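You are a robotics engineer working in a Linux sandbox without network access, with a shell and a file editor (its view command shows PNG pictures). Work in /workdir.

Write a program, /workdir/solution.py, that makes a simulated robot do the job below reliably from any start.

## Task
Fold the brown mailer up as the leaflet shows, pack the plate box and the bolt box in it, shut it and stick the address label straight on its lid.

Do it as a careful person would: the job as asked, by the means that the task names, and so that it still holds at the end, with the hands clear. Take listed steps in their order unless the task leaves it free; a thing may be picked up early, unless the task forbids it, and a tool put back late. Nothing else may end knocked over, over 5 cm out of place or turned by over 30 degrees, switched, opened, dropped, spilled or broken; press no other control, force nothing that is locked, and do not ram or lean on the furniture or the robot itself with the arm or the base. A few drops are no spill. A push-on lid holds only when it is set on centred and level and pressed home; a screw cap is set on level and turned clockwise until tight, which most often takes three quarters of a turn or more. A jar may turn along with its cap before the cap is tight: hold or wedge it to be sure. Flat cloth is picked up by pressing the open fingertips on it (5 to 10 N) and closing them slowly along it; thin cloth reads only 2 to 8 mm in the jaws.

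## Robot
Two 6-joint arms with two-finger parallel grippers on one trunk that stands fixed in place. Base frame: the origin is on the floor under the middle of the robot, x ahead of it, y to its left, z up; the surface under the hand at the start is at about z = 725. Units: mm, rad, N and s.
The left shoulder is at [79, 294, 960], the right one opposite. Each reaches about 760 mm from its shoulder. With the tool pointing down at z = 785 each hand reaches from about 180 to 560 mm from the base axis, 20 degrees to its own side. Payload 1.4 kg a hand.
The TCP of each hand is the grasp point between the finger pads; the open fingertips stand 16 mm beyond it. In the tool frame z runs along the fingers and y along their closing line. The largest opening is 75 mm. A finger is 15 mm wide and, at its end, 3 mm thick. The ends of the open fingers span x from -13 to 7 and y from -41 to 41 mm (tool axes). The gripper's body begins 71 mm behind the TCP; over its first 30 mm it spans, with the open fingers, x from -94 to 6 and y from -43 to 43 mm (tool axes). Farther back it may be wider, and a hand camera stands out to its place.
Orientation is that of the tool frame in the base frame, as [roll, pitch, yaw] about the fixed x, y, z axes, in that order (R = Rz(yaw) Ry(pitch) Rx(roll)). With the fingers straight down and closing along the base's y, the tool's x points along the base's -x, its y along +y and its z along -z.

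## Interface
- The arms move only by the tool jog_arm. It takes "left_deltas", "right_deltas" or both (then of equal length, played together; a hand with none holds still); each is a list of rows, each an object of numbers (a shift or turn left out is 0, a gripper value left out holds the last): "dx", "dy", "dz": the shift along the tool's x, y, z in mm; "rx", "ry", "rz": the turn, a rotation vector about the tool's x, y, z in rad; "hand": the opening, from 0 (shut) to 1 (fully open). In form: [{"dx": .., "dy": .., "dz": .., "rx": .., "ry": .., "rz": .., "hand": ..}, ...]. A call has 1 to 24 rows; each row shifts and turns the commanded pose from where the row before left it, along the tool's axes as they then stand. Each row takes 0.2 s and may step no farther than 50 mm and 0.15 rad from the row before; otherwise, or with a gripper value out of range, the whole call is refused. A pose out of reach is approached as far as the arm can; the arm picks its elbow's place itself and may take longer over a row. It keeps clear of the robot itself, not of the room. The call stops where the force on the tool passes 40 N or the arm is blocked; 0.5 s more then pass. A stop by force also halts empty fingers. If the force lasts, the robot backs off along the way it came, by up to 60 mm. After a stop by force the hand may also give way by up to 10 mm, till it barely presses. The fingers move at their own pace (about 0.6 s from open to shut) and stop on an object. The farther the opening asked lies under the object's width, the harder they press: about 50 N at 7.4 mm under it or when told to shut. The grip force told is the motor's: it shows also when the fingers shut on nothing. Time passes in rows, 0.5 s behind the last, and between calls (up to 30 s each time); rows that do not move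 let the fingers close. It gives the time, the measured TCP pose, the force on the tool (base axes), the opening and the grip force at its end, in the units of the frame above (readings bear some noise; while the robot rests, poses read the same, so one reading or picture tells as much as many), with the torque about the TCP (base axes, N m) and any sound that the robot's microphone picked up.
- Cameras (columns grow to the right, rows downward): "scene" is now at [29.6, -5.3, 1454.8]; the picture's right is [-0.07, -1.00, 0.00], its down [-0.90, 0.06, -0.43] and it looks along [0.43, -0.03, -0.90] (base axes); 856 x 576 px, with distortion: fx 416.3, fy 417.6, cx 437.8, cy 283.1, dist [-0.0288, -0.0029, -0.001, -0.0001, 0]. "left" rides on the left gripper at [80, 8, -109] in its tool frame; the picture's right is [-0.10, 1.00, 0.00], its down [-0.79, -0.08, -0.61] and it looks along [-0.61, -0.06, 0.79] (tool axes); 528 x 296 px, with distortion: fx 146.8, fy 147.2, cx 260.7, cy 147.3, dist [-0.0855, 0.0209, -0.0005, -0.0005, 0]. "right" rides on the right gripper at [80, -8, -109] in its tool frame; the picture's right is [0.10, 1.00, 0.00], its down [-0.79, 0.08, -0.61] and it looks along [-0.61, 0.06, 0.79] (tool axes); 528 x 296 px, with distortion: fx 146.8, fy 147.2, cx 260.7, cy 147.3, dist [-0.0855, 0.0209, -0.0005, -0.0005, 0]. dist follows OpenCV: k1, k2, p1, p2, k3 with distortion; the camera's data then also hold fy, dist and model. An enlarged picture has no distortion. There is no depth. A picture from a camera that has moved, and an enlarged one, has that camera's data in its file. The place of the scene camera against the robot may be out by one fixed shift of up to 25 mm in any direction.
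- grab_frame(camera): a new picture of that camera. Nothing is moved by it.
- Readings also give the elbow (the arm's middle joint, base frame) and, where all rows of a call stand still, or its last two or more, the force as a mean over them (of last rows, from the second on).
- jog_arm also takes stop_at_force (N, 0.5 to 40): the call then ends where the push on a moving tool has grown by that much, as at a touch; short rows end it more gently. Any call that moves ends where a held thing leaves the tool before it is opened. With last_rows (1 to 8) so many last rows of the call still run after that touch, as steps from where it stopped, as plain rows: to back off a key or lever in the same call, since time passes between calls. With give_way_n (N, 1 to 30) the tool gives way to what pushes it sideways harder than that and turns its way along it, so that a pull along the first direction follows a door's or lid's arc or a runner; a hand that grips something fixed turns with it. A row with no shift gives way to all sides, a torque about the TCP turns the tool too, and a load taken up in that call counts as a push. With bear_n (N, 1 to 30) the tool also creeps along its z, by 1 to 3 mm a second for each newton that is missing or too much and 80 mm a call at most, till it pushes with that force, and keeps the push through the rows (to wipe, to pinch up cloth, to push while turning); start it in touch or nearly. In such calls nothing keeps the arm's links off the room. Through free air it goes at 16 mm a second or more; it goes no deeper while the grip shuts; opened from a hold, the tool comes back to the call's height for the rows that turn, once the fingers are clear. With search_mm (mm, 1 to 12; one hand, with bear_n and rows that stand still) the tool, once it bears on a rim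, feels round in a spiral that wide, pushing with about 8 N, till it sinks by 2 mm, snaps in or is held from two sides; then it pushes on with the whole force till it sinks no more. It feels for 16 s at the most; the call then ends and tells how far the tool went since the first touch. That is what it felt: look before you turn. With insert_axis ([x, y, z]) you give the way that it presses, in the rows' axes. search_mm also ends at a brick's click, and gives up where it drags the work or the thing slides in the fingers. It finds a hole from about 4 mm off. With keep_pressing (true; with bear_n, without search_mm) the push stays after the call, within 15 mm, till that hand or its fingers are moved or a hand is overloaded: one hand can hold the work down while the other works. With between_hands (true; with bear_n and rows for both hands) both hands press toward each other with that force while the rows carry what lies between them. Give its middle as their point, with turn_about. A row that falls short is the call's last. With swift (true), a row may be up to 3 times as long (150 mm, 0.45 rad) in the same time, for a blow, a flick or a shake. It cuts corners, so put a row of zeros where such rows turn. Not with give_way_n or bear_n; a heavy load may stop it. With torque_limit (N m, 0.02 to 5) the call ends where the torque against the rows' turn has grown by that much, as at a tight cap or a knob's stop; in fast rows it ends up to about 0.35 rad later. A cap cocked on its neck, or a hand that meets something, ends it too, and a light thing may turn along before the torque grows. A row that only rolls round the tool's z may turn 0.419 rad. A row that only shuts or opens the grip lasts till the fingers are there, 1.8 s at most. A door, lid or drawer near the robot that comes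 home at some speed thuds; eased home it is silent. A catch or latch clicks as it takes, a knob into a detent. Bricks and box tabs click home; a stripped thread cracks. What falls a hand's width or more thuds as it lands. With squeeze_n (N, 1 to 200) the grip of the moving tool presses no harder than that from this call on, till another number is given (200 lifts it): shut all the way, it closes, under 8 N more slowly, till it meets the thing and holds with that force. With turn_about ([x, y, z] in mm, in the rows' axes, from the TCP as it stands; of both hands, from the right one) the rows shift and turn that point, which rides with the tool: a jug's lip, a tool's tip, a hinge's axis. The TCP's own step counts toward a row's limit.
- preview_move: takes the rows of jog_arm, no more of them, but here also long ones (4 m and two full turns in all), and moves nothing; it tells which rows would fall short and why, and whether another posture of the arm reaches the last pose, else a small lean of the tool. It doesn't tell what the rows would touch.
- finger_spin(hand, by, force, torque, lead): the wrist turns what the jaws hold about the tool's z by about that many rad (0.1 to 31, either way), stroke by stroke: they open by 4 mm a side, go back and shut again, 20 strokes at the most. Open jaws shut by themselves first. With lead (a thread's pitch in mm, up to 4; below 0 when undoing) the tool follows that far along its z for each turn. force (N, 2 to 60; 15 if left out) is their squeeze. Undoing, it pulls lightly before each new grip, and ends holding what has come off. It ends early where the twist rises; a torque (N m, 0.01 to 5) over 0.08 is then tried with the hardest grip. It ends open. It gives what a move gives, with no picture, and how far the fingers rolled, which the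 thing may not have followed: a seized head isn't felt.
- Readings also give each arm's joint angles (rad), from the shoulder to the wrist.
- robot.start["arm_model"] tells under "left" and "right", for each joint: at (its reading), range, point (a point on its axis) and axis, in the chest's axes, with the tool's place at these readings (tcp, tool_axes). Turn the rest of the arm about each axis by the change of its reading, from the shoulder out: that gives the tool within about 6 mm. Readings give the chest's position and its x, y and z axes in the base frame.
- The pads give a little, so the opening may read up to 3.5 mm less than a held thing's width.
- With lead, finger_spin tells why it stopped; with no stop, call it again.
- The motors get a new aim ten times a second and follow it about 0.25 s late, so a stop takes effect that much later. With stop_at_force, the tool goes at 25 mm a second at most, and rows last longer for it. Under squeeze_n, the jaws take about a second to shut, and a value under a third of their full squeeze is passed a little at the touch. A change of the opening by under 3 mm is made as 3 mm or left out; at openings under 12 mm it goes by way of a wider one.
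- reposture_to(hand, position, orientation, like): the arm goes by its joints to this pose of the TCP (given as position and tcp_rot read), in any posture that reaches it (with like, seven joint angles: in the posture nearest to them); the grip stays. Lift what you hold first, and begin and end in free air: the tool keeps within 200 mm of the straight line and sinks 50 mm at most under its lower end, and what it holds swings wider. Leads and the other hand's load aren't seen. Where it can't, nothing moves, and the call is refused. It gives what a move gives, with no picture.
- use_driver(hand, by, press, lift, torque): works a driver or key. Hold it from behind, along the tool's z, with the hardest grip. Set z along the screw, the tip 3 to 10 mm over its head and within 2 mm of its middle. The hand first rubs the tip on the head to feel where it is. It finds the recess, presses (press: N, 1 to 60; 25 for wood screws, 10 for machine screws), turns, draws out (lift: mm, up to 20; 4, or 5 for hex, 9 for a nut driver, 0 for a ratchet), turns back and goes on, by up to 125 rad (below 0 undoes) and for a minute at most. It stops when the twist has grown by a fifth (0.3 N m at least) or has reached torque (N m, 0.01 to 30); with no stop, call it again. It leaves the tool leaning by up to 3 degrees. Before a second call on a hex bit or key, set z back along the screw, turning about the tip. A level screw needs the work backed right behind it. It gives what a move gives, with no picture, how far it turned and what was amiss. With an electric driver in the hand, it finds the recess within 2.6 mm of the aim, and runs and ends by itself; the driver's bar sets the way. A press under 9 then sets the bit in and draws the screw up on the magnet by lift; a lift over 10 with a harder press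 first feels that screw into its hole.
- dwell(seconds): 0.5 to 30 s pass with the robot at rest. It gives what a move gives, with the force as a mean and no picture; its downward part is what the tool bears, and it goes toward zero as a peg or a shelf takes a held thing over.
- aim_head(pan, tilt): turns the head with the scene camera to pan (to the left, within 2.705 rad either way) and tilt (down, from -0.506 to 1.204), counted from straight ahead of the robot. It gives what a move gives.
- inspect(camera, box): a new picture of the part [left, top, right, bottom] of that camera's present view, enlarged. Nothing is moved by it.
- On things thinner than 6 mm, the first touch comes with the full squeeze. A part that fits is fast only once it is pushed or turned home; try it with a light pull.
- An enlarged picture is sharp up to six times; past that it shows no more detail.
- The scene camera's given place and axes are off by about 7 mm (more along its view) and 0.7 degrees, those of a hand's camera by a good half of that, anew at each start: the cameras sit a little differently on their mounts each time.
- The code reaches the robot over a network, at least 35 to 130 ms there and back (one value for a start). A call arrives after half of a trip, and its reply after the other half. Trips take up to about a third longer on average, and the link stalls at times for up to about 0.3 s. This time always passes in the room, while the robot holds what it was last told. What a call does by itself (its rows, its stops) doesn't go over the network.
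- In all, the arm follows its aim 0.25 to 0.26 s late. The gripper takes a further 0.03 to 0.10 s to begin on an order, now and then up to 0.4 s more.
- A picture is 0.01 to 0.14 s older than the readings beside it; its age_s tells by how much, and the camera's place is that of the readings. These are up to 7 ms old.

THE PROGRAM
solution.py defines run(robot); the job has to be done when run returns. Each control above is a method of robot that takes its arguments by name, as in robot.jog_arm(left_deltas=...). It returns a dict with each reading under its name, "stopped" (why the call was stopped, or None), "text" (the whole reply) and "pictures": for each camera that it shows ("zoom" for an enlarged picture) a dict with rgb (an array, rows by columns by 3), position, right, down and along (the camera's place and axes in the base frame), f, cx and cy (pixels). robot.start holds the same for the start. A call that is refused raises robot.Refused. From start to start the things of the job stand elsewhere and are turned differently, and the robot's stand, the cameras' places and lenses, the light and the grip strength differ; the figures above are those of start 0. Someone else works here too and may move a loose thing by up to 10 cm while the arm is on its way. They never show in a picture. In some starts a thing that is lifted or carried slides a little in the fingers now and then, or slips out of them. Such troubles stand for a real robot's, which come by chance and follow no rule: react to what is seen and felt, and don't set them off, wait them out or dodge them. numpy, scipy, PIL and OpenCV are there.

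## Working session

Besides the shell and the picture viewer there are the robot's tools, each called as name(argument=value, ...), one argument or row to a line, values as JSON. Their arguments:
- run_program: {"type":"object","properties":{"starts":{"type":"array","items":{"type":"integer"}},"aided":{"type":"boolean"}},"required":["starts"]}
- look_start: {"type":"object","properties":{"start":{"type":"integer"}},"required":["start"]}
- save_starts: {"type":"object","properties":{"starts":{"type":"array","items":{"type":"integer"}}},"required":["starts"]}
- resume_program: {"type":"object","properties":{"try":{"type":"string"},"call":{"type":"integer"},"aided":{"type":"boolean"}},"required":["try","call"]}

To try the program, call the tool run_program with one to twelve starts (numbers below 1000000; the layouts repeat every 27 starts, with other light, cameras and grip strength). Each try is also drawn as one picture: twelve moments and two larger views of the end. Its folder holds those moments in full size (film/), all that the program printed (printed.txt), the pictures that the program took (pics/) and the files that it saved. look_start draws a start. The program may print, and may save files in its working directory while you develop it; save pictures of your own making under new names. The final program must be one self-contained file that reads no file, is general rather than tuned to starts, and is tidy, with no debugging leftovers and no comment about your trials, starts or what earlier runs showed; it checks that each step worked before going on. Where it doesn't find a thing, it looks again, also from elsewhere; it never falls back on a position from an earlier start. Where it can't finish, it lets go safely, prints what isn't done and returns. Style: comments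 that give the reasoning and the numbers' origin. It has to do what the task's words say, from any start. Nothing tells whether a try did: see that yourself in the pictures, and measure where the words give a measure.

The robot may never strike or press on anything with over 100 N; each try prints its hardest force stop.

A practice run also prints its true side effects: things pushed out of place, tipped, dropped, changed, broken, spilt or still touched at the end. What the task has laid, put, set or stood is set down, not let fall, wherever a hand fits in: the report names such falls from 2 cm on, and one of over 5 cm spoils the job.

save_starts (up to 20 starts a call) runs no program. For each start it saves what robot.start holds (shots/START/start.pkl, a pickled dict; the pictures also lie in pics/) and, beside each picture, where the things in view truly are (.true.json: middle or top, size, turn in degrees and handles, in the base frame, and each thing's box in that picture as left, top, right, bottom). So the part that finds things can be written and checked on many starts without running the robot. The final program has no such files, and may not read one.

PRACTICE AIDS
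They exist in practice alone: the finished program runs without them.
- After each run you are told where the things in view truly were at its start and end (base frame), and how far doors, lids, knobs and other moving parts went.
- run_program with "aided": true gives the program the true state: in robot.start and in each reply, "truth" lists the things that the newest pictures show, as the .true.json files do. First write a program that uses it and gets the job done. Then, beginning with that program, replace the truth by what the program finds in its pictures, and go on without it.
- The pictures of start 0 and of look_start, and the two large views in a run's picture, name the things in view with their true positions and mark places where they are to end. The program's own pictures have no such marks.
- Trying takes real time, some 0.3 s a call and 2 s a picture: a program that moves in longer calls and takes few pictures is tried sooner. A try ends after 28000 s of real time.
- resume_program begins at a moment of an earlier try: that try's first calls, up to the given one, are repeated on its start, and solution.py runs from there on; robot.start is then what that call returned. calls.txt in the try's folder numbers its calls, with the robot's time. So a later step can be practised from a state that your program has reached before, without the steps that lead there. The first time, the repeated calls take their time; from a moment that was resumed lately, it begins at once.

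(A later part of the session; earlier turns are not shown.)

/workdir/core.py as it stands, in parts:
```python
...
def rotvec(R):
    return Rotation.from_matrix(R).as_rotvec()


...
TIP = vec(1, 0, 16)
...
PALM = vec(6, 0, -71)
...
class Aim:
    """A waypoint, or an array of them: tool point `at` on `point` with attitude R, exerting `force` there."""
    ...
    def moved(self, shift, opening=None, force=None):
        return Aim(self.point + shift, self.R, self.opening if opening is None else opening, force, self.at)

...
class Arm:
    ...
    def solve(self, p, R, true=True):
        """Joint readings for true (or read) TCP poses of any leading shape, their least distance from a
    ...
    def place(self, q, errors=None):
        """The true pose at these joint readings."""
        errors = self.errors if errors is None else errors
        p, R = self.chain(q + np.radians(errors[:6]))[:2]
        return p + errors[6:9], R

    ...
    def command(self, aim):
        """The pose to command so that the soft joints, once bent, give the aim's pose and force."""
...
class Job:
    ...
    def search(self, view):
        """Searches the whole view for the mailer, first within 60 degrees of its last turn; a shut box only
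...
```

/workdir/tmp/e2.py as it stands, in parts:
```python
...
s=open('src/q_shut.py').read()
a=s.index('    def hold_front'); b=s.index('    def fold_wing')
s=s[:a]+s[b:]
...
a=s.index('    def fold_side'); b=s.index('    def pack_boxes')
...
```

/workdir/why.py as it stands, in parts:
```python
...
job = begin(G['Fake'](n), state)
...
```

```bash
cd /workdir && cat > tmp/fw.py <<'E'
import re,glob,sys
for n in sys.argv[1:]:
  for f in sorted(glob.glob(f'runs/{n}_start*/verbose.txt'),key=lambda s:int(s.split('start')[1].split('/')[0])):
    cur={}; out=[]
    for l in open(f):
        if l.startswith('=='):
            w=' '.join(l.split()[2:])
            if re.search('back wall stand|ear|roll|sunk|wing is',w): out.append(f"{re.sub('(left|right) ',lambda m:m[1][0].upper(),w).replace(' folded','').replace(' ear','e').replace(' RETRY','!').replace(' wall','').replace('side ','').replace(' has','').replace('  ',' ').strip()}:{cur.get('front')}/{cur.get('back')}")
        elif 'true/seen' in l:
            for m in re.finditer(r'(front|back)=(-?\d+)/(-?\d+)',l):
                cur[m[1]]=m[2]
                if abs(int(m[2])-int(m[3]))>9: out.append(f'<{m[0]}>')
        elif '|' in l:
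            for m in re.finditer(r' (front|back)=(-?\d+)',l.split('|')[1]): cur[m[1]]=m[2]
    print(f.split('/')[1],' '.join(out)[:420])
E
python3 tmp/fw.py 126 125; sed -n 1,200p src/d_see.py
```

```text
126_start2 
126_start3 back stand:79/None Lbacke i:79/75 Lfronte:79/66 back sunk:71/66 front sunk:71/78 Lwing is in the wa:80/78 Lroll:80/72 Lwing is in the wa:80/77 Lwing is in the wa!:80/70 Lroll:80/64 back sunk:80/64 back sunk!:80/57 Lwing is in the wa:80/78 Lwing is in the wa!:80/71 Lroll:80/64 back sunk:80/64 back sunk!:80/57 Lwing is in the wa:80/78 Lroll:80/71 back sunk:80/71 back sunk!:80/57 Lwing is in the wa:80/78 Lwing is in the
126_start4 back stand:78/None Lbacke i:75/79 Lfronte:75/67 back sunk:71/67 front sunk:71/80 Lroll:78/80 Rbacke:88/88 Rfronte:88/88 Rroll:88/88
126_start5 back stand:79/None Lbacke i:79/72 Lfronte:79/66 back sunk:72/66 front sunk:72/76 Lroll:79/76 Rbacke:88/88 Rfronte:88/88 Rroll:88/88 <back=88/99> <front=89/60> <back=88/105> <back=88/108> <front=89/79> <back=88/104> <back=90/104> <back=90/105> <back=90/107>
126_start6 back stand:73/None Lbacke i:68/74 Lfronte:68/64 <front=65/98> back sunk:65/64 <front=65/99> Lroll:65/78 <front=65/101> back sunk:65/70 front sunk:68/78 Lwing is in the wa:74/78 Lwing is in the wa!:74/70 Lwing is in the wa!:74/63 Lwing is in the wa!:74/57
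126_start7 back stand:75/None Lbacke i:75/78 Lfronte:75/67 back sunk:70/67 front sunk:70/78 Lroll:75/78 Rbacke:88/88 Rfronte:88/88 Rroll:88/88 Rroll:88/88 Rroll:88/88 Rroll:88/88 Rroll:88/88
126_start12 back stand:79/None Lbacke i:79/78 Lfronte:79/66 back sunk:73/66 front sunk:73/78 Lroll:80/78 Rbacke:88/88 Rfronte:88/88 Rroll:88/88
126_start13 
126_start18 back stand:78/None Lbacke i:78/78 Lfronte:78/66 back sunk:72/66 front sunk:72/78 Lroll:79/78 Rbacke:88/88 Rfronte:88/88 Rroll:88/88
126_start21 back stand:77/None Lbacke i:77/78 Lfronte:77/67 back sunk:70/67 front sunk:70/78 Lroll:77/78 Rbacke:88/88 Rfronte:88/88 Rroll:88/88 <back=89/104> <front=89/100> <back=89/72> <front=89/104> <back=89/72> <front=89/100> <back=89/103> <front=89/100> <front=89/100> <back=89/101> <front=89/100>
126_start23 back stand:79/None Lbacke i:79/73 Lfronte:79/66 back sunk:73/66 Lroll:73/78 Rbacke:88/88 Rfronte:88/88 Rroll:88/88
126_start25 back stand:79/None Lbacke i:79/76 Lfronte:79/68 back sunk:72/68 front sunk:72/79 Lroll:79/79 Rbacke:87/87 Rfronte:87/87 Rroll:87/87
125_start1 back stand:79/None Lbacke i:79/74 Lfronte:78/67 back sunk:73/67 front sunk:73/78
125_start2 
125_start3 
125_start4 
125_start6 back stand:79/None back stand!:79/None back stand!:79/None Lbacke i:77/74 Lfronte:77/66 back sunk:71/66 front sunk:71/79 Rbacke:87/87 Rfronte:87/87 Rwing is in the w:87/87
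125_start8 back stand:78/None Lbacke i:78/72 Lfronte:78/68 back sunk:70/68 front sunk:70/79 Rbacke:88/88 Rfronte:88/88
125_start13 
125_start14 
125_start20 
125_start22 back stand:79/None Lbacke i:79/74 Lfronte:79/66 back sunk:72/66 front sunk:72/78 Rbacke:88/88 Rfronte:88/88
125_start25 back stand:78/None back stand!:78/None Lbacke i:71/79 Lfronte:71/68 <front=70/100> back sunk:70/68 <front=70/100> <front=70/101> Rbacke:88/88 Rfronte:88/88 Rwing is in the w:88/88
125_start26 


# ---------------------------------------------------------------- pictures

class View:
    """A picture with its camera. `balls` are the parts of the robot that may hide things in it, as may `card`."""

    def __init__(self, picture, balls, error=(np.eye(3), np.zeros(3)), card=None):
        rgb = cv2.GaussianBlur(picture["rgb"].astype(np.float32), (0, 0), 0.7)
        total = rgb.sum(-1) + 30
        # Card differs from table and robot by its warm hue, in shadows too; its faces differ by light.
        self.rgb, self.warm, self.light = rgb, (rgb[..., 0] - rgb[..., 2]) / total, np.log(total)
        self.size = vec(rgb.shape[1], rgb.shape[0])
        u, _, v = np.linalg.svd(np.column_stack([picture[k] for k in ("right", "down", "along")]))
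        self.told = np.array(picture["position"], float), u @ v
        self.eye, self.R, self.balls = error[0] @ self.told[0] + error[1], error[0] @ self.told[1], balls
        self.focal, self.centre = vec(picture["f"], picture.get("fy", picture["f"])), vec(picture["cx"], picture["cy"])
        self.dist = np.array(picture.get("dist", np.zeros(5)), float)
        self.card = card

    def project(self, points):
        p = (points - self.eye) @ self.R
        x, y = np.moveaxis(p[..., :2] / np.maximum(p[..., 2:], 1e-3), -1, 0)
        k1, k2, p1, p2, k3 = self.dist
        r2 = x * x + y * y
        g = 1 + np.minimum(r2, 6) * (k1 + np.minimum(r2, 6) * k2)
        bent = np.stack([x * g + 2 * p1 * x * y + p2 * (r2 + 2 * x * x), y * g + p1 * (r2 + 2 * y * y) + 2 * p2 * x * y], -1)
        return np.clip(self.centre + self.focal * bent, -9999, 9999)

    def rays(self, pixels):
        seen = (np.asarray(pixels, float).reshape(-1, 1, 2) - self.centre) / self.focal
        flat = cv2.undistortPointsIter(seen, np.eye(3), self.dist, None, None, (3, 30, 1e-6)).reshape(-1, 2)
        return unit(np.c_[flat, np.ones(len(flat))] @ self.R.T)

    def on_level(self, pixels, z):
        rays = self.rays(pixels)
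        return self.eye + rays * ((z - self.eye[2]) / rays[:, 2:])

    def sample(self, image, pixels):
        """The image's values at pixels of shape (rows, columns, 2)."""
        return cv2.remap(image, pixels.astype(np.float32), None, cv2.INTER_LINEAR, borderMode=cv2.BORDER_REPLICATE)

    def shows(self, points, margin=4):
        """Which points lie in the picture, with no part of the robot before them."""
        if len(points) > 8000:
            return np.concatenate([self.shows(part, margin) for part in np.array_split(points, len(points) // 4000)])
        pixels, sight = self.project(points), points - self.eye
        inside = ((pixels > 4) & (pixels < self.size - 5)).all(-1) & (sight @ self.R[:, 2] > 15)
        centres, radii = self.balls[0] - self.eye, self.balls[1] + margin
        far = np.linalg.norm(centres, axis=1) > radii + 12      # the camera's own housing hides nothing
        centres, radii, length = centres[far], radii[far], np.linalg.norm(sight, axis=-1)[:, None]
        along = np.clip(sight @ centres.T / length, 0, length)
        squared = (centres ** 2).sum(1) - 2 * along * (sight @ centres.T / length) + along ** 2
        if self.card is not None:
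            inside &= self.card.cast(self.eye, unit(sight)).min(1) > length[:, 0] - 5
        return inside & (squared > radii ** 2).all(1)

    def move(self, shift, rotation):
        self.eye, self.R = self.eye + shift, turn(rotation) @ self.R

    def error(self):
        """The rigid motion from where the camera was said to be to where it is now taken to be."""
        Q = self.R @ self.told[1].T
        return Q, self.eye - Q @ self.told[0]

    def gradient(self, points, normals):
        """How the points' pictures move along the picture's `normals` per mm in space."""
        steps = self.project(points[:, None] + 0.1 * np.eye(3)) - self.project(points)[:, None]
        return (steps * normals[:, None]).sum(-1) / 0.1

    def profiles(self, image, pixels, normals, reach):
        """The image's slope across edges, from `reach` pixels inside to as many outside."""
        across = np.arange(-reach - 1, reach + 2)[:, None] * normals[:, None]
        along = normals[:, None, ::-1] * (1, -1)
        values = sum(self.sample(image, pixels[:, None] + across + k * along) for k in (-1.5, 0, 1.5)) / 3
        return values[:, 2:] - values[:, :-2]


def peaks(strength, reach):
    """The place (pixels from the middle) and height of the best peak in each row, near ones preferred."""
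    offsets = np.arange(-reach, reach + 1)
    top = np.zeros_like(strength)
    top[:, 1:-1] = strength[:, 1:-1] * (strength[:, 1:-1] >= np.maximum(strength[:, :-2], strength[:, 2:]))
    best = np.clip((np.minimum(top, 4) * np.exp(-0.7 * (offsets / reach) ** 2)).argmax(1), 1, 2 * reach - 1)
    a, b, c = (strength[np.arange(len(best)), best + k] for k in (-1, 0, 1))
    return offsets[best] + np.clip(0.5 * (c - a) / np.maximum(2 * b - a - c, 1e-6), -1, 1), top[np.arange(len(best)), best]


# ---------------------------------------------------------------- seeing the mailer

NAMES = list(PANELS)
CREASES = NAMES[1:]


def _outlines(pitch=5):
    """Points along every panel's outline: panel, place, outward direction; and the panels as a map."""
    rows, chart = [], np.zeros((len(NAMES), 900, 1000), np.uint8)
    for i, name in enumerate(NAMES):
        outline = np.array(PANELS[name][3], float)
        cv2.fillPoly(chart[i], [np.round((outline + (250, 135)) * 2).astype(np.int32)], 1)
        sense = np.sign(cv2.contourArea(outline.astype(np.float32), True))
        for a, b in zip(outline, np.roll(outline, -1, 0)):
            count = int(np.linalg.norm(b - a) / pitch) + 1
            out = sense * unit(b - a)[::-1] * (1, -1)
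            rows += [(i, *(a + (b - a) * (k + 0.5) / count), 0, *out, 0) for k in range(count)]
    rows = np.array(rows)
    return rows[:, 0].astype(int), rows[:, 1:4], rows[:, 4:], chart


RIM_PANEL, RIM_POINT, RIM_OUT, CHART = _outlines()
# CARRIES[i, j]: turning crease j moves panel i.
CARRIES = np.zeros((len(NAMES), len(NAMES)), bool)
for _i, _name in enumerate(NAMES[1:], 1):
    CARRIES[_i] = CARRIES[NAMES.index(PANELS[_name][0])] | (np.arange(len(NAMES)) == _i)


class Card:
    """The mailer in a given place and shape, as a camera would see it."""

    def __init__(self, frame, angles):
        poses = panel_poses(angles)
        self.frame, self.angles = frame, angles
        self.R = np.array([frame.R @ poses[name][0] for name in NAMES])
        self.t = np.array([frame(poses[name][1]) for name in NAMES])

    def cast(self, eye, rays):
        """Distances along the rays to every panel (inf for a miss), as rays by panels."""
        origin = np.einsum("pji,pj->pi", self.R, eye - self.t)
        way = np.einsum("pji,nj->npi", self.R, rays)
        distance = -origin[:, 2] / (way[..., 2] + 1e-12)
        cell = np.clip((origin[:, :2] + way[..., :2] * distance[..., None] + (250, 135)) * 2 + 0.5, 0, (999, 899)).astype(int)
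        hit = CHART[np.arange(len(NAMES)), cell[..., 1], cell[..., 0]] * (distance > 0)
        return np.where(hit, distance, np.inf)

    def rim(self, view):
        """The outline points that show as edges: their numbers, places, pixels and outward normals
        in the picture, and whether other card lies behind them."""
        R = self.R[RIM_PANEL]
        points = np.einsum("nij,nj->ni", R, RIM_POINT) + self.t[RIM_PANEL]
        out, face = np.einsum("nij,nj->ni", R, RIM_OUT), R[..., 2]
        rays = unit(points - view.eye)
        aside = unit(np.cross(rays, np.cross(face, out)) + 1e-9)
        aside *= np.sign((aside * out).sum(1, keepdims=True))
        # Of the card's two faces, the one that reaches farther out makes the outline.
        points = points + CARD / 2 * np.sign((aside * face).sum(1, keepdims=True)) * face
        length = np.linalg.norm(points - view.eye, axis=1)
        keep = np.flatnonzero(view.shows(points) & (np.abs((rays * face).sum(1)) > 0.08))
        points, aside, length, panel = points[keep], aside[keep], length[keep], RIM_PANEL[keep]
        inside = self.cast(view.eye, unit(points - 2.5 * aside - view.eye))
        inside[np.arange(len(keep)), panel] = np.inf
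        outside = self.cast(view.eye, unit(points + 3 * aside - view.eye))
        behind, depth = outside.argmin(1), outside.min(1)
        flush = (np.abs(depth - length) < 12) & (np.abs((self.R[behind, :, 2] * face[keep]).sum(1)) > 0.9)
        good = (inside.min(1) > length - 5) & (depth > length - 8) & ~flush & ((behind != panel) | np.isinf(depth))
        keep, points, aside = keep[good], points[good], aside[good]
        pixels = view.project(points)
        along = unit(view.project(points + np.cross(face, out)[keep]) - pixels + 1e-9)
        normals = along[:, ::-1] * (1, -1)
        normals *= np.sign(((view.project(points + aside) - pixels) * normals).sum(1, keepdims=True))
        return keep, points, pixels, normals, np.isfinite(depth[good])

    def edges(self, view, reach):
        """The rim, and for each of its points how edge-like the picture is along its normal (1: just so)."""
        keep, points, pixels, normals, on_card = self.rim(view)
        if not len(keep):
            return keep, points, normals, np.zeros((0, 2 * reach + 1))
        # Across a card's edge the hue falls by about 0.08 within two pixels, the light changes by 10 % or more.
        hue = -view.profiles(view.warm, pixels, normals, reach) / 0.025
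        light = np.abs(view.profiles(view.light, pixels, normals, reach)) / 0.05
        return keep, points, normals, np.where(on_card[:, None], np.minimum(light, 2 + 0.1 * light), hue)

    def motion(self, keep, points):
        """How the points move with x, y, yaw and each crease angle (mm per mm or degree)."""
        axis = np.array([self.R[i] @ vec(PANELS[n][2][1], -PANELS[n][2][0], 0) for i, n in enumerate(CREASES, 1)])
        pivot = np.array([self.R[i] @ vec(*PANELS[n][1], 0) + self.t[i] for i, n in enumerate(CREASES, 1)])
        folds = np.cross(axis, points[:, None] - pivot) * CARRIES[RIM_PANEL[keep], 1:, None]
        spin = np.cross(UP, points - self.frame.origin)[:, None]
        return np.concatenate([np.tile(np.eye(3)[:2], (len(keep), 1, 1)), np.radians(spin), np.radians(folds)], 1)


def fit_card(views, card, slack, reaches=(16, 12, 8, 5, 4, 3, 3)):
    """Fits place and shape of the card, and the cameras' poses, to the edges in the views.
    `slack` gives how uncertain each is: "place" and "camera" as (mm, degrees), creases in degrees.
    Returns the card, for each point of its outline whether it was found, and the remaining covariance."""
    mm, deg = slack.get("place", (0, 0))
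    prior = [mm, mm, deg] + [slack.get(name, 0) for name in CREASES]
    own = len(prior)
    prior = np.array(prior + list(np.repeat(slack.get("camera", (0, 0)), 3)) * len(views), float) + 1e-4
    moved = np.zeros(len(prior))
    for reach in reaches:
        rows, errors, found = [], [], []
        for i, view in enumerate(views):
            keep, points, normals, strength = card.edges(view, reach)
            offset, height = peaks(strength, reach)
            slope = view.gradient(points, normals)
            row = np.zeros((len(keep), len(prior)))
            row[:, :own] = (card.motion(keep, points) * slope[:, None]).sum(-1)
            row[:, own + 6 * i:own + 6 * i + 6] = np.c_[-slope, np.radians(np.cross(slope, points - view.eye))]
            # The outline is known to about 1 mm, and its picture to half a pixel.
            noise = np.hypot(0.5, np.linalg.norm(slope, axis=1))
```

```bash
cd /workdir && X='approach|pusher|route|hold_wall|reset|recover' W=170 ./V 126_start7 '^1325' 34 | sed -E 's/ l e\[[^]]*\] F\[[^]]*\] w9\/[0-9]+//'; echo; X='approach|pusher|route|hold|reset|recover|push_flap' W=170 ./V 126_start3 'left side roll' 200 | grep -A12 -E 'side roll' | grep -v '^--' | sed -n '14,52p'
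```

```text
1325 roll_side r e[1 -2 0] F[1 0 -0] w75/0 
1327 track r e[-18 6 16] F[1 -1 -1] w75/0 | Router=89
 BLOCKED the right side wall is not locked: the finger is held back
 look share 0.84 moved [1 -0] 0.2
 true/seen | err [-11 4] -0.1
== 1342s right side wall locked RETRY
== 1342s right side roll
 arranged [419 115] -91 worth [26]
 look share 0.87 moved [1 -2] 0.0
 true/seen Rinner=76/61! Rtop=15/27! | err [-10 4] -0.1
1366 roll_side r e[1 -2 0] F[1 -2 2] w75/0 
1368 track r e[-18 6 16] F[3 -1 -0] w75/0 | Router=89
 BLOCKED the right side wall is not locked: the finger is held back
 look share 0.84 moved [0 -1] 0.2
 true/seen Linner=87/92 Ltop=92/88 | err [-10 4] 0.1
== 1383s right side wall locked RETRY
== 1383s right side roll
 arranged [417 114] -91 worth [26]
 look share 0.83 moved [2 -1] -0.1
 true/seen Rinner=76/62! Rtop=15/26! | err [-10 4] 0.1
1407 roll_side r e[0 -3 1] F[0 -1 2] w75/0 
1410 track r e[-17 5 16] F[4 -2 -1] w75/0 | Router=88
 BLOCKED the right side wall is not locked: the finger is held back
1413s stopped in row 2 (left hand): the force on the tool passed its limit at 45 N 
 STOP l F[-0 0 -0] T[-0 -0 0] q[16 28 0 144 -37 99 13] m0.55 r F[1 -0 -1] T[-0 0 -0] q[41 17 0 129 -25 101 49] m0.79 {'squeeze_n': 200}
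 look share 0.84 moved [0 -0] -0.0
 true/seen | err [-10 4] 0.0
== 1442s right side wall locked RETRY
== 1442s right side roll
 arranged [415 112] -91 worth [26]
 look share 0.85 moved [2 -1] 0.1
 true/seen Rinner=76/63! Rtop=15/25! | err [-10 4] 0.1
1466 roll_side r e[1 -2 1] F[1 -1 1] w75/0 
1469 track r e[-17 6 15] F[2 -1 -1] w75/0 | Router=88

== 1536s left side roll
 arranged [394 -77] 264 worth [26]
 look share 0.88 moved [0 -0] -0.0
 true/seen Lbe=87/89 Linner=68/58! Louter=52/52 | err [1 -1] -0.3
1554 roll_side l e[ 1 -10 -4] F[-1 -1 2] w75/0 r[-0 0 18] | Linner=72 Louter=50
1556 track l e[15 7 13] F[-1 -0 -2] w75/1 r[1 -0 19] | Linner=68 Louter=85
 BLOCKED the left side wall is not locked: the finger is held back
 look share 0.90 moved [-1 0] -0.2
 true/seen | err [2 -1] -0.6
== 1569s left side wall locked RETRY
== 1569s back wall has sunk
1589 track l e[-1 1 -1] F[-0 3 -1] w0/39 r[2 -0 18] | Lwing=34 Rwing=-5
1590 track l e[-2 -1 -1] F[1 1 -1] w0/39 r[-1 -0 18] | back=74 Lwing=16
== 1670s left side roll
 arranged [393 -77] 264 worth [26]
 look share 0.90 moved [0 0] 0.0
 true/seen Linner=68/58! | err [2 -1] -0.2
1689 roll_side l e[-2 0 4] F[-1 -1 1] w74/0 r[-1 1 17] | Linner=83 Louter=57 Ltop=24
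1691 track l e[16 5 13] F[-2 -0 -1] w74/1 r[3 -1 19] | Linner=68 Louter=86 Ltop=21
 BLOCKED the left side wall is not locked: the finger is held back
 look share 0.90 moved [-0 0] -0.1
 true/seen | err [1 -1] -0.3
== 1704s left side wall locked RETRY
== 1704s back wall has sunk
1723 track l e[-3 1 -0] F[-2 3 -1] w0/38 r[2 -1 20] | Lwing=33 Louter=52 Rwing=-5
1724 track l e[-5 1 -3] F[-2 3 -1] w0/39 r[-1 -1 18] | Lwing=26 Rwing=-1
== 1786s left side roll
 arranged [393 -77] 264 worth [25]
 look share 0.87 moved [0 0] -0.0
 true/seen Linner=68/58! | err [2 -1] 0.0
1805 roll_side l e[ 0 -11 -4] F[-1 -1 0] w75/0 r[-1 -2 20] | Linner=80 Louter=50 Ltop=23
1807 track l e[15 6 13] F[-1 1 -1] w75/0 r[1 -1 20] | Linner=68 Louter=85 Ltop=21
 BLOCKED the left side wall is not locked: the finger is held back
 look share 0.90 moved [-1 1] -0.3
 true/seen | err [2 -0] -0.3
== 1820s left side wall locked RETRY
== 1820s back wall has sunk
1839 track l e[-2 -0 -4] F[-0 2 1] w0/38 r e[2 0 -1] F[1 -2 19] w61/0 | back=73 Louter=52
 look share 0.90 moved [1 -1] 0.4
```

```bash
cd /workdir && cat src/b_mailer.py; cat tmp/plan.py | head -30
```

```text
# ---------------------------------------------------------------- the mailer

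CARD = 3.0


def _blank():
    """The die-cut blank, measured off a rectified picture (mm; x along the box, y to the lid).
    name: (parent, a point of its crease, the way it lies from there, outline)."""
    both = lambda half: half + [(-x, y) for x, y in half[::-1]]
    notch = [(11, -124), (8, -117), (3, -113.5)]
    panels = {
        "base": (None, None, None, both([(108, -62), (108, 62)])),
        "front": ("base", (0, -62), (0, -1), both([(105.5, -62), (105.5, -124)] + notch)),
        "back": ("base", (0, 62), (0, 1), both([(105, 62), (105, 124.6)])),
        "lid": ("back", (0, 124.6), (0, 1), both([(97, 124.6), (97, 243)])),
        "tuck": ("lid", (0, 243), (0, 1), both([(92.5, 243), (92.5, 282), (90, 291), (83, 298), (73, 301)])),
    }
    ear = [(105, 64), (159, 64), (163, 68), (163, 106), (138, 120), (105, 121.5)]
    wing = [(97, 128), (108, 130), (120, 138), (134, 153), (151, 177), (151, 220), (97, 238)]
    for hand, s in SIDE.items():
        flap = lambda parent, x, outline: (parent, (s * x, 0), (s, 0), [(s * a, b) for a, b in outline])
        panels.update({
            f"{hand} front ear": flap("front", 105, [(x, -y) for x, y in ear]),
            f"{hand} back ear": flap("back", 105, ear),
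            f"{hand} wing": flap("lid", 96.5, wing),
            f"{hand} outer": flap("base", 108, [(108, -63), (171, -63), (171, 63), (108, 63)]),
            f"{hand} top": flap(f"{hand} outer", 171, [(171, -59), (177.4, -59), (177.4, 59), (171, 59)]),
            f"{hand} inner": flap(f"{hand} top", 177.4, [(177.4, -59), (240, -56), (240, 56), (177.4, 59)]),
        })
    return panels


PANELS = _blank()


class Hinge:
    """A crease through `point`; its flap lies along `flat` at 0 degrees and along `raised` at 90."""

    def __init__(self, point, flat, raised=UP):
        self.point, self.flat, self.raised = np.asarray(point, float), np.asarray(flat, float), raised

    def along(self, angle):
        return self.flat * cos(angle) + self.raised * sin(angle)

    def normal(self, angle):
        return self.along(angle + 90)

    def at(self, angle, radius, behind=0.0):
        """A point `radius` out on the flap and `behind` it on the side that pushes it on."""
        return self.point + radius * self.along(angle) - behind * self.normal(angle)

    def astride(self, angle, side, lean):
        """The attitude of fingers that point down both faces of the flap at `angle`. They lean by `lean`
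        towards `side`, a way along the crease; the camera is on the other side."""
        return axes(side * sin(lean) - self.along(angle) * cos(lean), -side)


def panel_poses(angles):
    """For each panel the (R, t) that takes points of the flat blank to their folded places."""
    poses = {}
    for name, (parent, point, way, _) in PANELS.items():
        if parent is None:
            poses[name] = np.eye(3), vec(0, 0, CARD / 2)
            continue
        R, t = poses[parent]
        Q, pivot = turn(vec(way[1], -way[0], 0) * np.radians(angles.get(name, 0.0))), vec(*point, 0)
        poses[name] = R @ Q, t + R @ (pivot - Q @ pivot)
    return poses


def locked_shape(hands):
    return {f"{hand} {name}": angle for hand in hands for name, angle in (("outer", 90.0), ("top", 88.0), ("inner", 92.0))}


def crease(name, angles, x=0.0, y=0.0):
    """The named panel's crease as it now stands (mailer frame), taken at blank position x or y."""
    parent, point, way, _ = PANELS[name]
    R, t = panel_poses(angles)[parent]
    return Hinge(R @ vec(point[0] or x, point[1] or y, 0) + t, R @ vec(*way, 0), R @ UP)


def outside(angles, panel, x, y, behind=0.0):
    """Where the blank's point x, y lies on the panel's outer face (or `behind` it), and the inward normal."""
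    R, t = panel_poses(angles)[panel]
    return R @ vec(x, y, -CARD / 2 - behind) + t, R @ UP


def _samples(outline, pitch=8):
    outline = np.array(outline, np.float32)
    low, high = outline.min(0), outline.max(0)
    grid = [(x, y) for x in np.arange(low[0], high[0], pitch) for y in np.arange(low[1], high[1], pitch)]
    points = [p for p in grid if cv2.pointPolygonTest(outline, (float(p[0]), float(p[1])), True) > 3]
    for a, b in zip(outline, np.roll(outline, -1, 0)):
        points += list(np.linspace(a, b, int(np.linalg.norm(b - a) / pitch) + 1, endpoint=False))
    return np.c_[np.array(points), np.zeros(len(points))]


SAMPLES = {name: _samples(panel[3]) for name, panel in PANELS.items()}


def card_points(angles, names=PANELS):
    """Points all over the folded card (mailer frame)."""
    poses = panel_poses(angles)
    return np.vstack([SAMPLES[name] @ poses[name][0].T + poses[name][1] for name in names])
def plot(frames, name='plan.png'):
    im = np.full((800, 1500, 3), 255, np.uint8)
    px = lambda P: np.c_[800 - P[:, 1], 900 - P[:, 0]].astype(int)
    for n, c in job.things.items():
        for p in px(c): cv2.circle(im, tuple(map(int, p)), 2, (0, 0, 0), -1)
    for f, col in zip(frames, [(0, 0, 255), (255, 0, 0), (0, 160, 0), (0, 160, 255)]):
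        for p in px(f(card_points(job.angles))): cv2.circle(im, tuple(map(int, p)), 1, col, -1)
    cv2.line(im, (0, int(900 - job.edge)), (1500, int(900 - job.edge)), (128, 128, 128))
    cv2.imwrite('/workdir/tmp/' + name, cv2.resize(im, None, fx=.6, fy=.6, interpolation=cv2.INTER_AREA))
```

```bash
cd /workdir && cat > tmp/latch.py <<'E'
import re,glob,sys
for n in sys.argv[1:]:
  for f in sorted(glob.glob(f'runs/{n}_start*/verbose.txt'),key=lambda s:int(s.split('start')[1].split('/')[0])):
    cur={}; out=[]; h=None
    for l in open(f):
        if l.startswith('==') :
            if out: print(f.split('/')[1][4:],h,' '.join(out)[:900]); out=[]
            if 'side roll' in l: h=l.split()[2][0]
        if '|' in l and 'true/seen' not in l:
            for m in re.finditer(r' (\w+)=(-?\d+)',l.split('|')[1]): cur[m[1]]=m[2]
        if 'latch_side' in l:
            m=re.search(rf' {h} e\[([^]]*)\] F\[([^]]*)\] w(\d+)/(\d+)',l); H=h.upper()
            if m: out.append(f"[F{m[2].split()[2]} w{m[3]} t{cur.get(H+'top')}/{cur.get(H+'inner')}]")
        elif 'heard' in l and 'click' in l: out.append('CLICK'+('+STOP' if 'stopped' in l else ''))
        elif 'stopped' in l and out and 'BLOCKED' not in l: out.append('STOP')
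    if out: print(f.split('/')[1][4:],h,' '.join(out)[:900])
E
python3 tmp/latch.py 126 | sed 's/\] \[/|/g'
```

```text
start4 l [F11 w16 t47/115|F11 w16 t52/115|F8 w13 t56/122|F22 w11 t60/120|F26 w11 t60/120|F28 w9 t63/117|F26 w10 t65/115|F29 w14 t69/111|F28 w18 t73/107|F28 w21 t77/103] CLICK [F28 w24 t80/101] STOP [F23 w22 t81/98|F16 w9 t86/95|F11 w9 t86/95]
start4 r [F8 w19 t97/63|F9 w22 t97/65|F16 w22 t95/65|F20 w23 t95/65|F22 w23 t95/65|F22 w21 t93/68] STOP CLICK [F20 w13 t81/99] STOP
start5 l [F9 w24 t33/114|F8 w25 t34/114|F12 w24 t34/114|F14 w24 t40/114|F14 w24 t43/114|F13 w24 t46/114|F9 w24 t50/114|F18 w14 t52/122|F22 w11 t57/122|F21 w15 t60/120|F23 w18 t63/117|F23 w22 t64/116|F23 w25 t66/114|F15 w13 t63/117|F17 w13 t63/117|F21 w13 t63/117|F25 w9 t63/117] STOP [F18 w10 t65/115] STOP STOP STOP [F6 w9 t61/118|F14 w9 t61/118|F19 w9 t63/118|F22 w9 t63/117|F21 w9 t66/114|F23 w10 t68/112|F24 w13 t70/110|F24 w15 t74/107|F25 w18 t77/104|F10 w9 t74/106|F16 w9 t74/106|F19 w9 t74/106|F20 w9 t74/106|F22 w9 t74/106|F21 w9 t76/104] STOP STOP CLICK+STOP [F14 w21 t76/102|F13 w9 t78/102|F8 w9 t78/102]
start5 r [F8 w17 t95/66|F10 w19 t95/66|F15 w20 t95/66|F20 w20 t95/66|F20 w20 t95/66|F22 w19 t95/66|F21 w21 t95/67|F20 w23 t93/67|F21 w26 t93/67|F20 w28 t93/70|F22 w31 t91/70|F7 w26 t86/78|F15 w26 t86/80|F20 w26 t86/80|F24 w20 t79/89] STOP CLICK+STOP [F16 w22 t91/89] STOP
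start6 l [F5 w14 t11/96|F9 w0 t14/88|F14 w0 t14/88|F17 w0 t14/88]
start7 l [F9 w24 t30/111|F7 w26 t32/111|F13 w26 t32/111|F17 w25 t37/111|F17 w25 t40/111|F18 w21 t42/114|F22 w20 t46/114|F16 w18 t51/120|F20 w16 t56/122|F22 w17 t59/120|F22 w19 t59/120|F8 w13 t59/120|F17 w13 t59/120|F23 w13 t61/119|F23 w13 t61/119|F24 w10 t61/119|F24 w10 t61/119|F25 w13 t66/114|F25 w16 t70/110|F25 w20 t74/106|F26 w23 t77/103|F18 w15 t77/103|F22 w14 t77/103|F25 w14 t77/103|F28 w10 t77/103|F26 w11 t77/103] CLICK [F28 w14 t83/98|F24 w22 t85/95|F16 w9 t91/90|F14 w10 t91/90]
start12 l [F9 w19 t43/115|F8 w20 t47/115|F12 w19 t51/115|F11 w16 t54/122|F22 w13 t60/120|F24 w12 t62/118|F26 w10 t62/118|F26 w11 t65/115|F26 w14 t69/111|F26 w18 t72/108|F26 w21 t75/106|F25 w24 t77/103|F15 w15 t77/103|F20 w14 t77/103|F23 w14 t77/103|F26 w10 t77/103|F26 w11 t77/103] CLICK [F25 w14 t81/99|F20 w22 t86/95|F16 w9 t89/91|F14 w10 t89/91]
start12 r [F8 w18 t96/66|F9 w21 t94/66|F15 w21 t94/66|F19 w22 t94/66|F19 w22 t94/66|F21 w21 t94/68|F21 w23 t92/68|F21 w25 t92/68|F20 w29 t90/71] CLICK [F21 w21 t80/100] STOP
start18 l [F7 w19 t42/113|F8 w20 t46/113|F15 w18 t50/113|F9 w18 t53/119|F23 w14 t56/121|F23 w12 t60/121|F27 w10 t60/121|F25 w10 t61/118|F24 w14 t65/115|F26 w17 t68/112|F25 w20 t72/109|F27 w24 t75/105|F17 w14 t75/105|F22 w14 t75/105|F24 w14 t75/105|F26 w10 t75/105|F25 w10 t75/105] CLICK [F26 w13 t80/100|F21 w22 t87/94|F17 w9 t91/89|F15 w10 t91/89]
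start18 r [F4 w13 t43/127|F8 w13 t50/124|F9 w13 t58/121|F21 w12 t60/120|F24 w10 t60/120|F23 w12 t64/116|F23 w16 t70/110|F20 w20 t76/105] CLICK [F23 w24 t80/101] STOP [F20 w22 t81/99|F17 w10 t84/97|F14 w10 t84/97]
start21 l [F12 w24 t39/111|F10 w25 t39/111|F16 w24 t42/111|F18 w24 t46/111|F15 w24 t49/113|F11 w24 t52/113|F23 w24 t54/113|F27 w11 t57/122|F25 w12 t60/119|F25 w15 t64/116|F26 w19 t66/113|F27 w22 t69/111|F27 w26 t71/109|F22 w15 t70/110|F23 w15 t70/110|F25 w15 t70/110|F29 w10 t70/110] STOP [F21 w10 t72/109|F26 w13 t76/105] CLICK [F26 w16 t80/101|F21 w21 t83/96|F14 w9 t91/89|F14 w9 t91/89]
start21 r [F8 w17 t94/66|F9 w19 t94/66|F15 w20 t94/66|F20 w20 t94/66|F19 w20 t94/66|F21 w19 t92/69|F21 w20 t92/69|F21 w23 t92/69|F21 w26 t92/70|F20 w28 t91/70|F22 w30 t91/70|F9 w25 t85/80|F13 w25 t85/80|F20 w25 t85/80|F24 w20 t81/87] STOP CLICK [F19 w14 t81/100|F18 w21 t85/94] STOP
start23 l [F8 w28 t23/111|F8 w31 t23/108|F12 w30 t25/108|F14 w30 t28/110|F18 w27 t28/112|F18 w26 t30/112|F19 w27 t33/112|F18 w27 t36/112|F20 w27 t39/112|F20 w27 t42/114|F6 w23 t46/114|F6 w19 t49/120|F11 w17 t51/122|F20 w14 t55/122|F24 w9 t59/122|F23 w10 t61/118|F23 w13 t65/115|F22 w17 t67/113|F23 w21 t70/110|F23 w24 t71/109|F15 w13 t71/109|F19 w13 t71/109|F23 w13 t71/109|F27 w10 t71/109|F26 w12 t75/106|F23 w15 t78/102] CLICK [F23 w18 t80/100|F19 w22 t87/94|F15 w9 t91/90|F9 w9 t91/90]
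start23 r [F8 w17 t89/74|F9 w19 t89/74|F14 w20 t89/74|F18 w20 t89/74|F20 w21 t89/74|F22 w19 t85/80|F21 w20 t85/80|F20 w22 t78/90|F21 w17 t78/102] CLICK [F22 w19 t80/102|F16 w21 t94/86|F16 w9 t94/87|F15 w9 t94/87]
start25 l [F7 w16 t47/115|F5 w17 t51/115|F6 w13 t54/121|F9 w13 t57/121|F28 w12 t60/119|F28 w9 t62/119] STOP [F27 w13 t69/111|F29 w17 t74/106|F34 w21 t79/102] CLICK+STOP
start25 r [F10 w18 t92/70|F10 w20 t92/70|F16 w21 t92/70|F20 w21 t92/70|F21 w22 t92/70|F21 w22 t92/70|F22 w20 t86/78] STOP CLICK [F19 w12 t80/101|F16 w22 t95/85] STOP [F17 w9 t95/87|F15 w10 t95/87]
```

```bash
cd /workdir && cat why.py | head -30; cat > tmp/lag.py <<'E'
def lag(h, q, F, at):
    arm = job.rig.arms[h]; q = np.radians(np.array(q, float))[[0,1,3,4,5,6]]
    p, R = arm.place(q); a = Aim(p + R @ at, R, 0, np.array(F, float), at)
    p1, R1 = arm.command(a); p0, R0 = arm.command(a.moved(0))
    q1 = arm.solve(p1, R1, False)[0]
    print(h, F, 'lag', (p1 - p0).round(), np.linalg.norm(p1 - p0).round(), 'rot', np.degrees(np.linalg.norm(rotvec(R1 @ R0.T))).round(1), 'dq', np.degrees(q1 - q).round(1))
np.set_printoptions(precision=1)
lag('left', [16,31,0,146,-50,103,13], (0,0,-16), PALM)
lag('left', [16,31,0,146,-50,103,13], (0,0,-14), TIP)
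lag('left', [34,33,0,133,-20,131,37], (0,0,-25), PALM)
lag('left', [25,35,0,134,-33,114,18], (0,0,-29), PALM)
lag('right', [57,55,0,83,14,136,51], (0,0,-24), PALM)
lag('right', [19,77,0,41,62,68,87], (0,0,-16), TIP)
lag('right', [19,77,0,41,62,68,87], (0,0,-26), TIP)
lag('right', [24,50,0,93,8,81,-18], (4,6,-11), TIP)
lag('left', [30,38,0,114,6,60,-28], (0,5,-20), TIP)
E
python3 why.py runs/126_start7/right_side_roll.pkl 'exec(open("/workdir/tmp/lag.py").read())' 2>&1 | tail -12; grep -h "blocked" runs/1[012]*/log.txt | grep -v BLOCKED | sed -E 's/.*row ([0-9]+) .*/\1/' | sort -n | uniq -c | tr '\n' ';'
```

```text
# python3 why.py state.pkl 'python code using job, why(frame, work)'
import sys, os, runpy, pickle, re
sys.path.insert(0, '/workdir'); os.environ['DRY'] = '1'
src = open('/workdir/dry.py').read().split("D='/workdir/tmp/dry'")[0]
G = {}; exec(src, G)
state = os.path.abspath(sys.argv[1]); n = int(re.search(r'start(\d+)', state)[1]) % 27
os.makedirs('/workdir/tmp/why', exist_ok=True); os.chdir('/workdir/tmp/why')
import glob
core = ''.join(open(f).read() for f in sorted(glob.glob('/workdir/src/[a-y]_*.py'))) + open('/workdir/devlayer.py').read()
exec(compile(core, 'core', 'exec'))
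job = begin(G['Fake'](n), state)
Job.note = lambda s, *t: print('  ', *t)
def why(frame, work, below=14):
    print('place', frame.origin[:2], f'{frame.yaw:.0f}', 'space+5', job.space(frame[None])[0] + 5)
    for hand, steps in work.items():
        arm = job.rig.arms[hand]
        for i, step in enumerate(steps):
            aim = step.placed(frame); c, r = arm_balls(arm, aim.tcp, aim.R, step.opening)
            q = arm.solve(aim.tcp, aim.R)[0]
            d = {'margin': 100 * job.rig.margin(hand, aim.tcp, aim.R), 'cmd': 100 * job.rig.margin(hand, *arm.command(aim)) + 4}
            for name, cloud in job.things.items(): d[name] = (cKDTree(cloud - 6 * UP * ('box' in name)).query(c)[0] - r).min()
            d['card'] = (cKDTree(frame(card_points(job.angles))).query(c[-LINKS:])[0] - r[-LINKS:]).min() + 10
            if step.tcp[2] < 25 and step.force[2] < -5: d['edge'] = aim.tcp[0] - job.edge - 25
            low = {k: round(float(v)) for k, v in d.items() if v < below}
            if low: print(' ', hand, i, low, 'q', np.degrees(q))
exec(sys.argv[2])
left (0, 0, -16) lag [-61.  15. -53.] 82.0 rot 15.3 dq [-0.   3.7  2.1  9.6 -0.8  0. ]
left (0, 0, -14) lag [-83.  18. -64.] 107.0 rot 20.7 dq [-0.   4.   2.5 14.2 -1.8  0. ]
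left (0, 0, -25) lag [-68.  28. -57.] 93.0 rot 16.7 dq [ 0.   5.9  3.2  7.6 -5.4  1.3]
left (0, 0, -29) lag [-104.   37.  -76.] 134.0 rot 24.0 dq [-0.   7.2  3.9 12.9 -3.6  1.1]
right (0, 0, -24) lag [ -60.  -63. -100.] 133.0 rot 19.5 dq [-0.   8.5  4.5  6.1 -6.1  0.8]
right (0, 0, -16) lag [-26. -36. -77.] 89.0 rot 12.4 dq [-0.   5.9  2.7 -1.3 10.   0.1]
right (0, 0, -26) lag [ -48.  -61. -119.] 142.0 rot 20.1 dq [-0.   9.6  4.5 -2.1 16.2  0.1]
right (4, 6, -11) lag [ -8.  22. -18.] 30.0 rot 4.7 dq [ 1.4  2.8  0.3 -4.1 -3.8  0.6]
left (0, 5, -20) lag [-57.  81. -59.] 115.0 rot 22.2 dq [-1.2  6.1  4.   9.  12.2 -1.7]
      3 1;      1 2;     22 4;      6 5;      1 6;      1 7;      1 9;      3 11;      3 12;      5 13;      2 14;      8 15;      2 16;      1 17;      4 18;
```

```bash
cd /workdir && cat wholex.py | head -50; X='approach|pusher|route|hold|reset|recover|let_go' W=150 ./V 126_start2 'front wall stand' 44
```

```text
def trial(self, move, P):
    rig, hand, stand, inner, wide = self.rig, move.hand, move.stand.moved(P['shift'] * move.hinge.flat), move.inner, move.wide
    axis, push = self.mailer.R @ np.cross(move.hinge.flat, move.hinge.raised), -P['push'] * UP
    pull = push - P['pull'] * self.mailer.R @ move.hinge.flat
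    close, extra = P['close']
    rolled = lambda angle, opening, force: Aim(pivot.point, turn(axis * np.radians(angle)) @ pivot.R, opening, force, inner(max(opening, move.length + 2)))
    self.play(hand, [stand.moved(8 * UP)], step=8)
    miss = (stand.point - self.mailer.local(rig.tip(hand, stand.at))) * (1 - UP)
    both = Aim(stand.tcp + move.R @ inner(0) + miss, move.R, wide, at=inner(0))
    self.play(hand, [both.moved(3 * UP), both, both.moved(0, force=-10 * UP)], step=8)
    for _ in range(2):
        rig.go({hand: rig.here(hand, inner(P['frac'] * wide)).moved(0, force=push)}, step=8)
    rig.go({hand: [rig.aims[hand].moved(0, move.length + close + spare, pull) for spare in (3.5, 3.5, 0, 0)]}, squeeze_n=200)
    pivot = rig.here(hand, inner(move.length + 2)); seat = rig.opening(hand), rig.squeeze(hand)
    rig.go({hand: [rolled(a, move.length + close - 3.1 * extra, pull) for a in np.linspace(0, 15, P['rows'] + 1)]}, swing=0.14)
    log('TRIAL', json.dumps({**P, 'hand': hand, 'seat': [round(v, 1) for v in seat], 'end': [round(rig.opening(hand), 1), round(rig.squeeze(hand), 1)], 'angle': round([t['now'] for n, t in TRUTH.items() if n.endswith('front wall')][0], 1)}))
    rig.go({hand: [rolled(15, wide, push)] * 2 + [rolled(a, wide, push / 2) for a in (8, 1)]}, swing=0.14)
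    self.let_go(hand, 14)
def practise(self, name, move):
    if name != 'front' or self.tried.count(name) > 1 or self.dry: return
    rnd = np.random.default_rng(int(abs(self.mailer.origin[1]) * 1000)); pick = lambda *a: a[rnd.integers(len(a))]
    for k in range(22):
        before = dict(TRUTH['brown mailer'])
        trial(self, move, dict(k=k, frac=pick(0.3, 0.55, 0.8), shift=pick(-2.5, 0, 2.5), close=pick((0.5, 0), (3.6, 1), (0.5, 1), (-2.5, 0)), pull=pick(0, 5, 9), rows=pick(2, 8), push=pick(16, 20)))
        after = TRUTH['brown mailer']
        self.mailer = Frame(self.mailer.origin + (np.array(after['centre']) - before['centre']) * (1 - UP), self.mailer.yaw + wrap(after['yaw'] - before['yaw']))
Job.practise = practise
@guarded
def run(robot):
    job = begin(robot); TRACE[0] = 0; WATCH[:] = ['plate box', 'bolt box', 'address label']
    for step in (job.get_ready, job.fold_walls, lambda: job.fold_side('left'), lambda: job.fold_side('right'), job.pack_boxes, job.shut, job.label):
        job.persist(step)
    job.finish()
    job.snap('done')
== 311s front wall stand
 arranged [522 24] -53 worth [ 22 -319]
330 trial l e[-0 0 4] F[-0 -1 1] w74/0 r[-1 -2 16] 
333 trial l e[-4 -2 0] F[0 0 10] w74/0 r[0 -1 16] 
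335 trial l e[-3 -4 -3] F[2 2 17] w74/0 r[0 -0 16] 
336 trial l e[1 1 1] F[2 0 15] w74/0 r[-1 -1 17] 
338 trial l e[1 -1 1] F[2 0 14] w64/8 r[0 -1 16] 
340 trial l e[-1 1 -0] F[2 0 13] w59/0 r[0 -1 16] 
TRIAL {"k": 0, "frac": 0.55, "shift": -2.5, "close": [0.5, 1], "pull": 0, "rows": 8, "push": 16, "hand": "left", "seat": [64.3, 7.8], "end": [59.0, 0.
342 trial l e[3 -3 3] F[2 1 8] w75/0 r[-1 0 16] 
344 trial l e[-1 -2 4] F[-1 -1 1] w75/0 r[-0 -1 18] 
347 trial l e[-5 -5 0] F[-0 0 12] w75/0 r[-0 -1 16] 
349 trial l e[-3 -4 -2] F[1 1 16] w75/0 r[1 -2 16] 
350 trial l e[-1 -0 -1] F[2 0 14] w75/0 r[-0 -0 16] 
351 trial l e[1 2 0] F[2 2 14] w66/2 r[-1 -1 17] 
353 trial l[0 -0 15] r[0 -1 16] 
TRIAL {"k": 1, "frac": 0.55, "shift": 2.5, "close": [3.6, 1], "pull": 0, "rows": 8, "push": 16, "hand": "left", "seat": [65.5, 1.6], "end": [62.4, 0.1
355 trial l e[2 2 2] F[1 1 8] w75/0 r[-0 -1 17] 
358 trial l e[-0 -4 4] F[-1 -0 1] w75/0 r[-0 -3 16] 
360 trial l e[-4 -7 0] F[-1 1 12] w75/0 r[0 -1 17] 
363 trial l e[-5 -6 -4] F[0 2 19] w75/0 r[-1 -1 15] 
364 trial l e[0 -0 0] F[1 1 19] w75/0 r[-0 -1 16] 
365 trial l e[-1 8 1] F[1 -2 18] w64/5 r[0 -1 17] 
368 trial l[1 -5 18] r[0 -0 16] 
TRIAL {"k": 2, "frac": 0.8, "shift": 2.5, "close": [0.5, 0], "pull": 5, "rows": 8, "push": 20, "hand": "left", "seat": [63.8, 5.3], "end": [62.2, 0.1]
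369 trial l e[5 -2 3] F[1 0 10] w75/0 r[0 -0 17] 
372 trial l e[0 -5 4] F[1 -1 1] w75/0 r[-1 -1 17] 
375 trial l e[-4 -6 0] F[-2 -0 8] w75/0 r[-1 0 16] 
378 trial l e[-5 -5 -4] F[3 2 17] w75/0 r[0 0 16] 
378 trial l e[0 -1 0] F[2 3 18] w75/0 r[0 -0 16] 
380 trial l e[0 6 1] F[-0 -7 20] w64/9 r[-1 0 16] 
381 trial l e[-0 4 -0] F[ 0 -10 18] w61/0 r[-0 -2 16] 
TRIAL {"k": 3, "frac": 0.55, "shift": -2.5, "close": [0.5, 0], "pull": 9, "rows": 2, "push": 20, "hand": "left", "seat": [64.0, 9.1], "end": [61.3, 0.
383 trial l e[4 -4 3] F[1 0 10] w75/0 r[-1 -2 18] 
386 trial l e[-1 -6 3] F[-2 -0 1] w75/0 r[1 -1 16] 
389 trial l e[-5 -5 0] F[-1 -1 10] w75/0 r[-1 -1 16] 
391 trial l e[-2 -4 -1] F[2 2 15] w75/0 r[1 -0 16] 
391 trial l e[-0 -0 -0] F[0 2 14] w75/0 r[-0 -2 16] 
393 trial l e[-2 3 -0] F[1 -4 14] w67/4 r[-0 -1 16] 
396 trial l[-0 -5 14] r[-0 0 17] 
TRIAL {"k": 4, "frac": 0.3, "shift": -2.5, "close": [3.6, 1], "pull": 5, "rows": 8, "push": 16, "hand": "left", "seat": [66.8, 4.4], "end": [61.9, 0.1
397 trial l e[4 -4 2] F[1 -0 7] w75/0 r[1 -0 18] 
400 trial l e[-1 -4 3] F[-1 0 1] w75/0 r[-0 -2 17] 
403 trial l e[-6 -7 0] F[-1 -2 11] w75/0 r[-0 0 15] 
```

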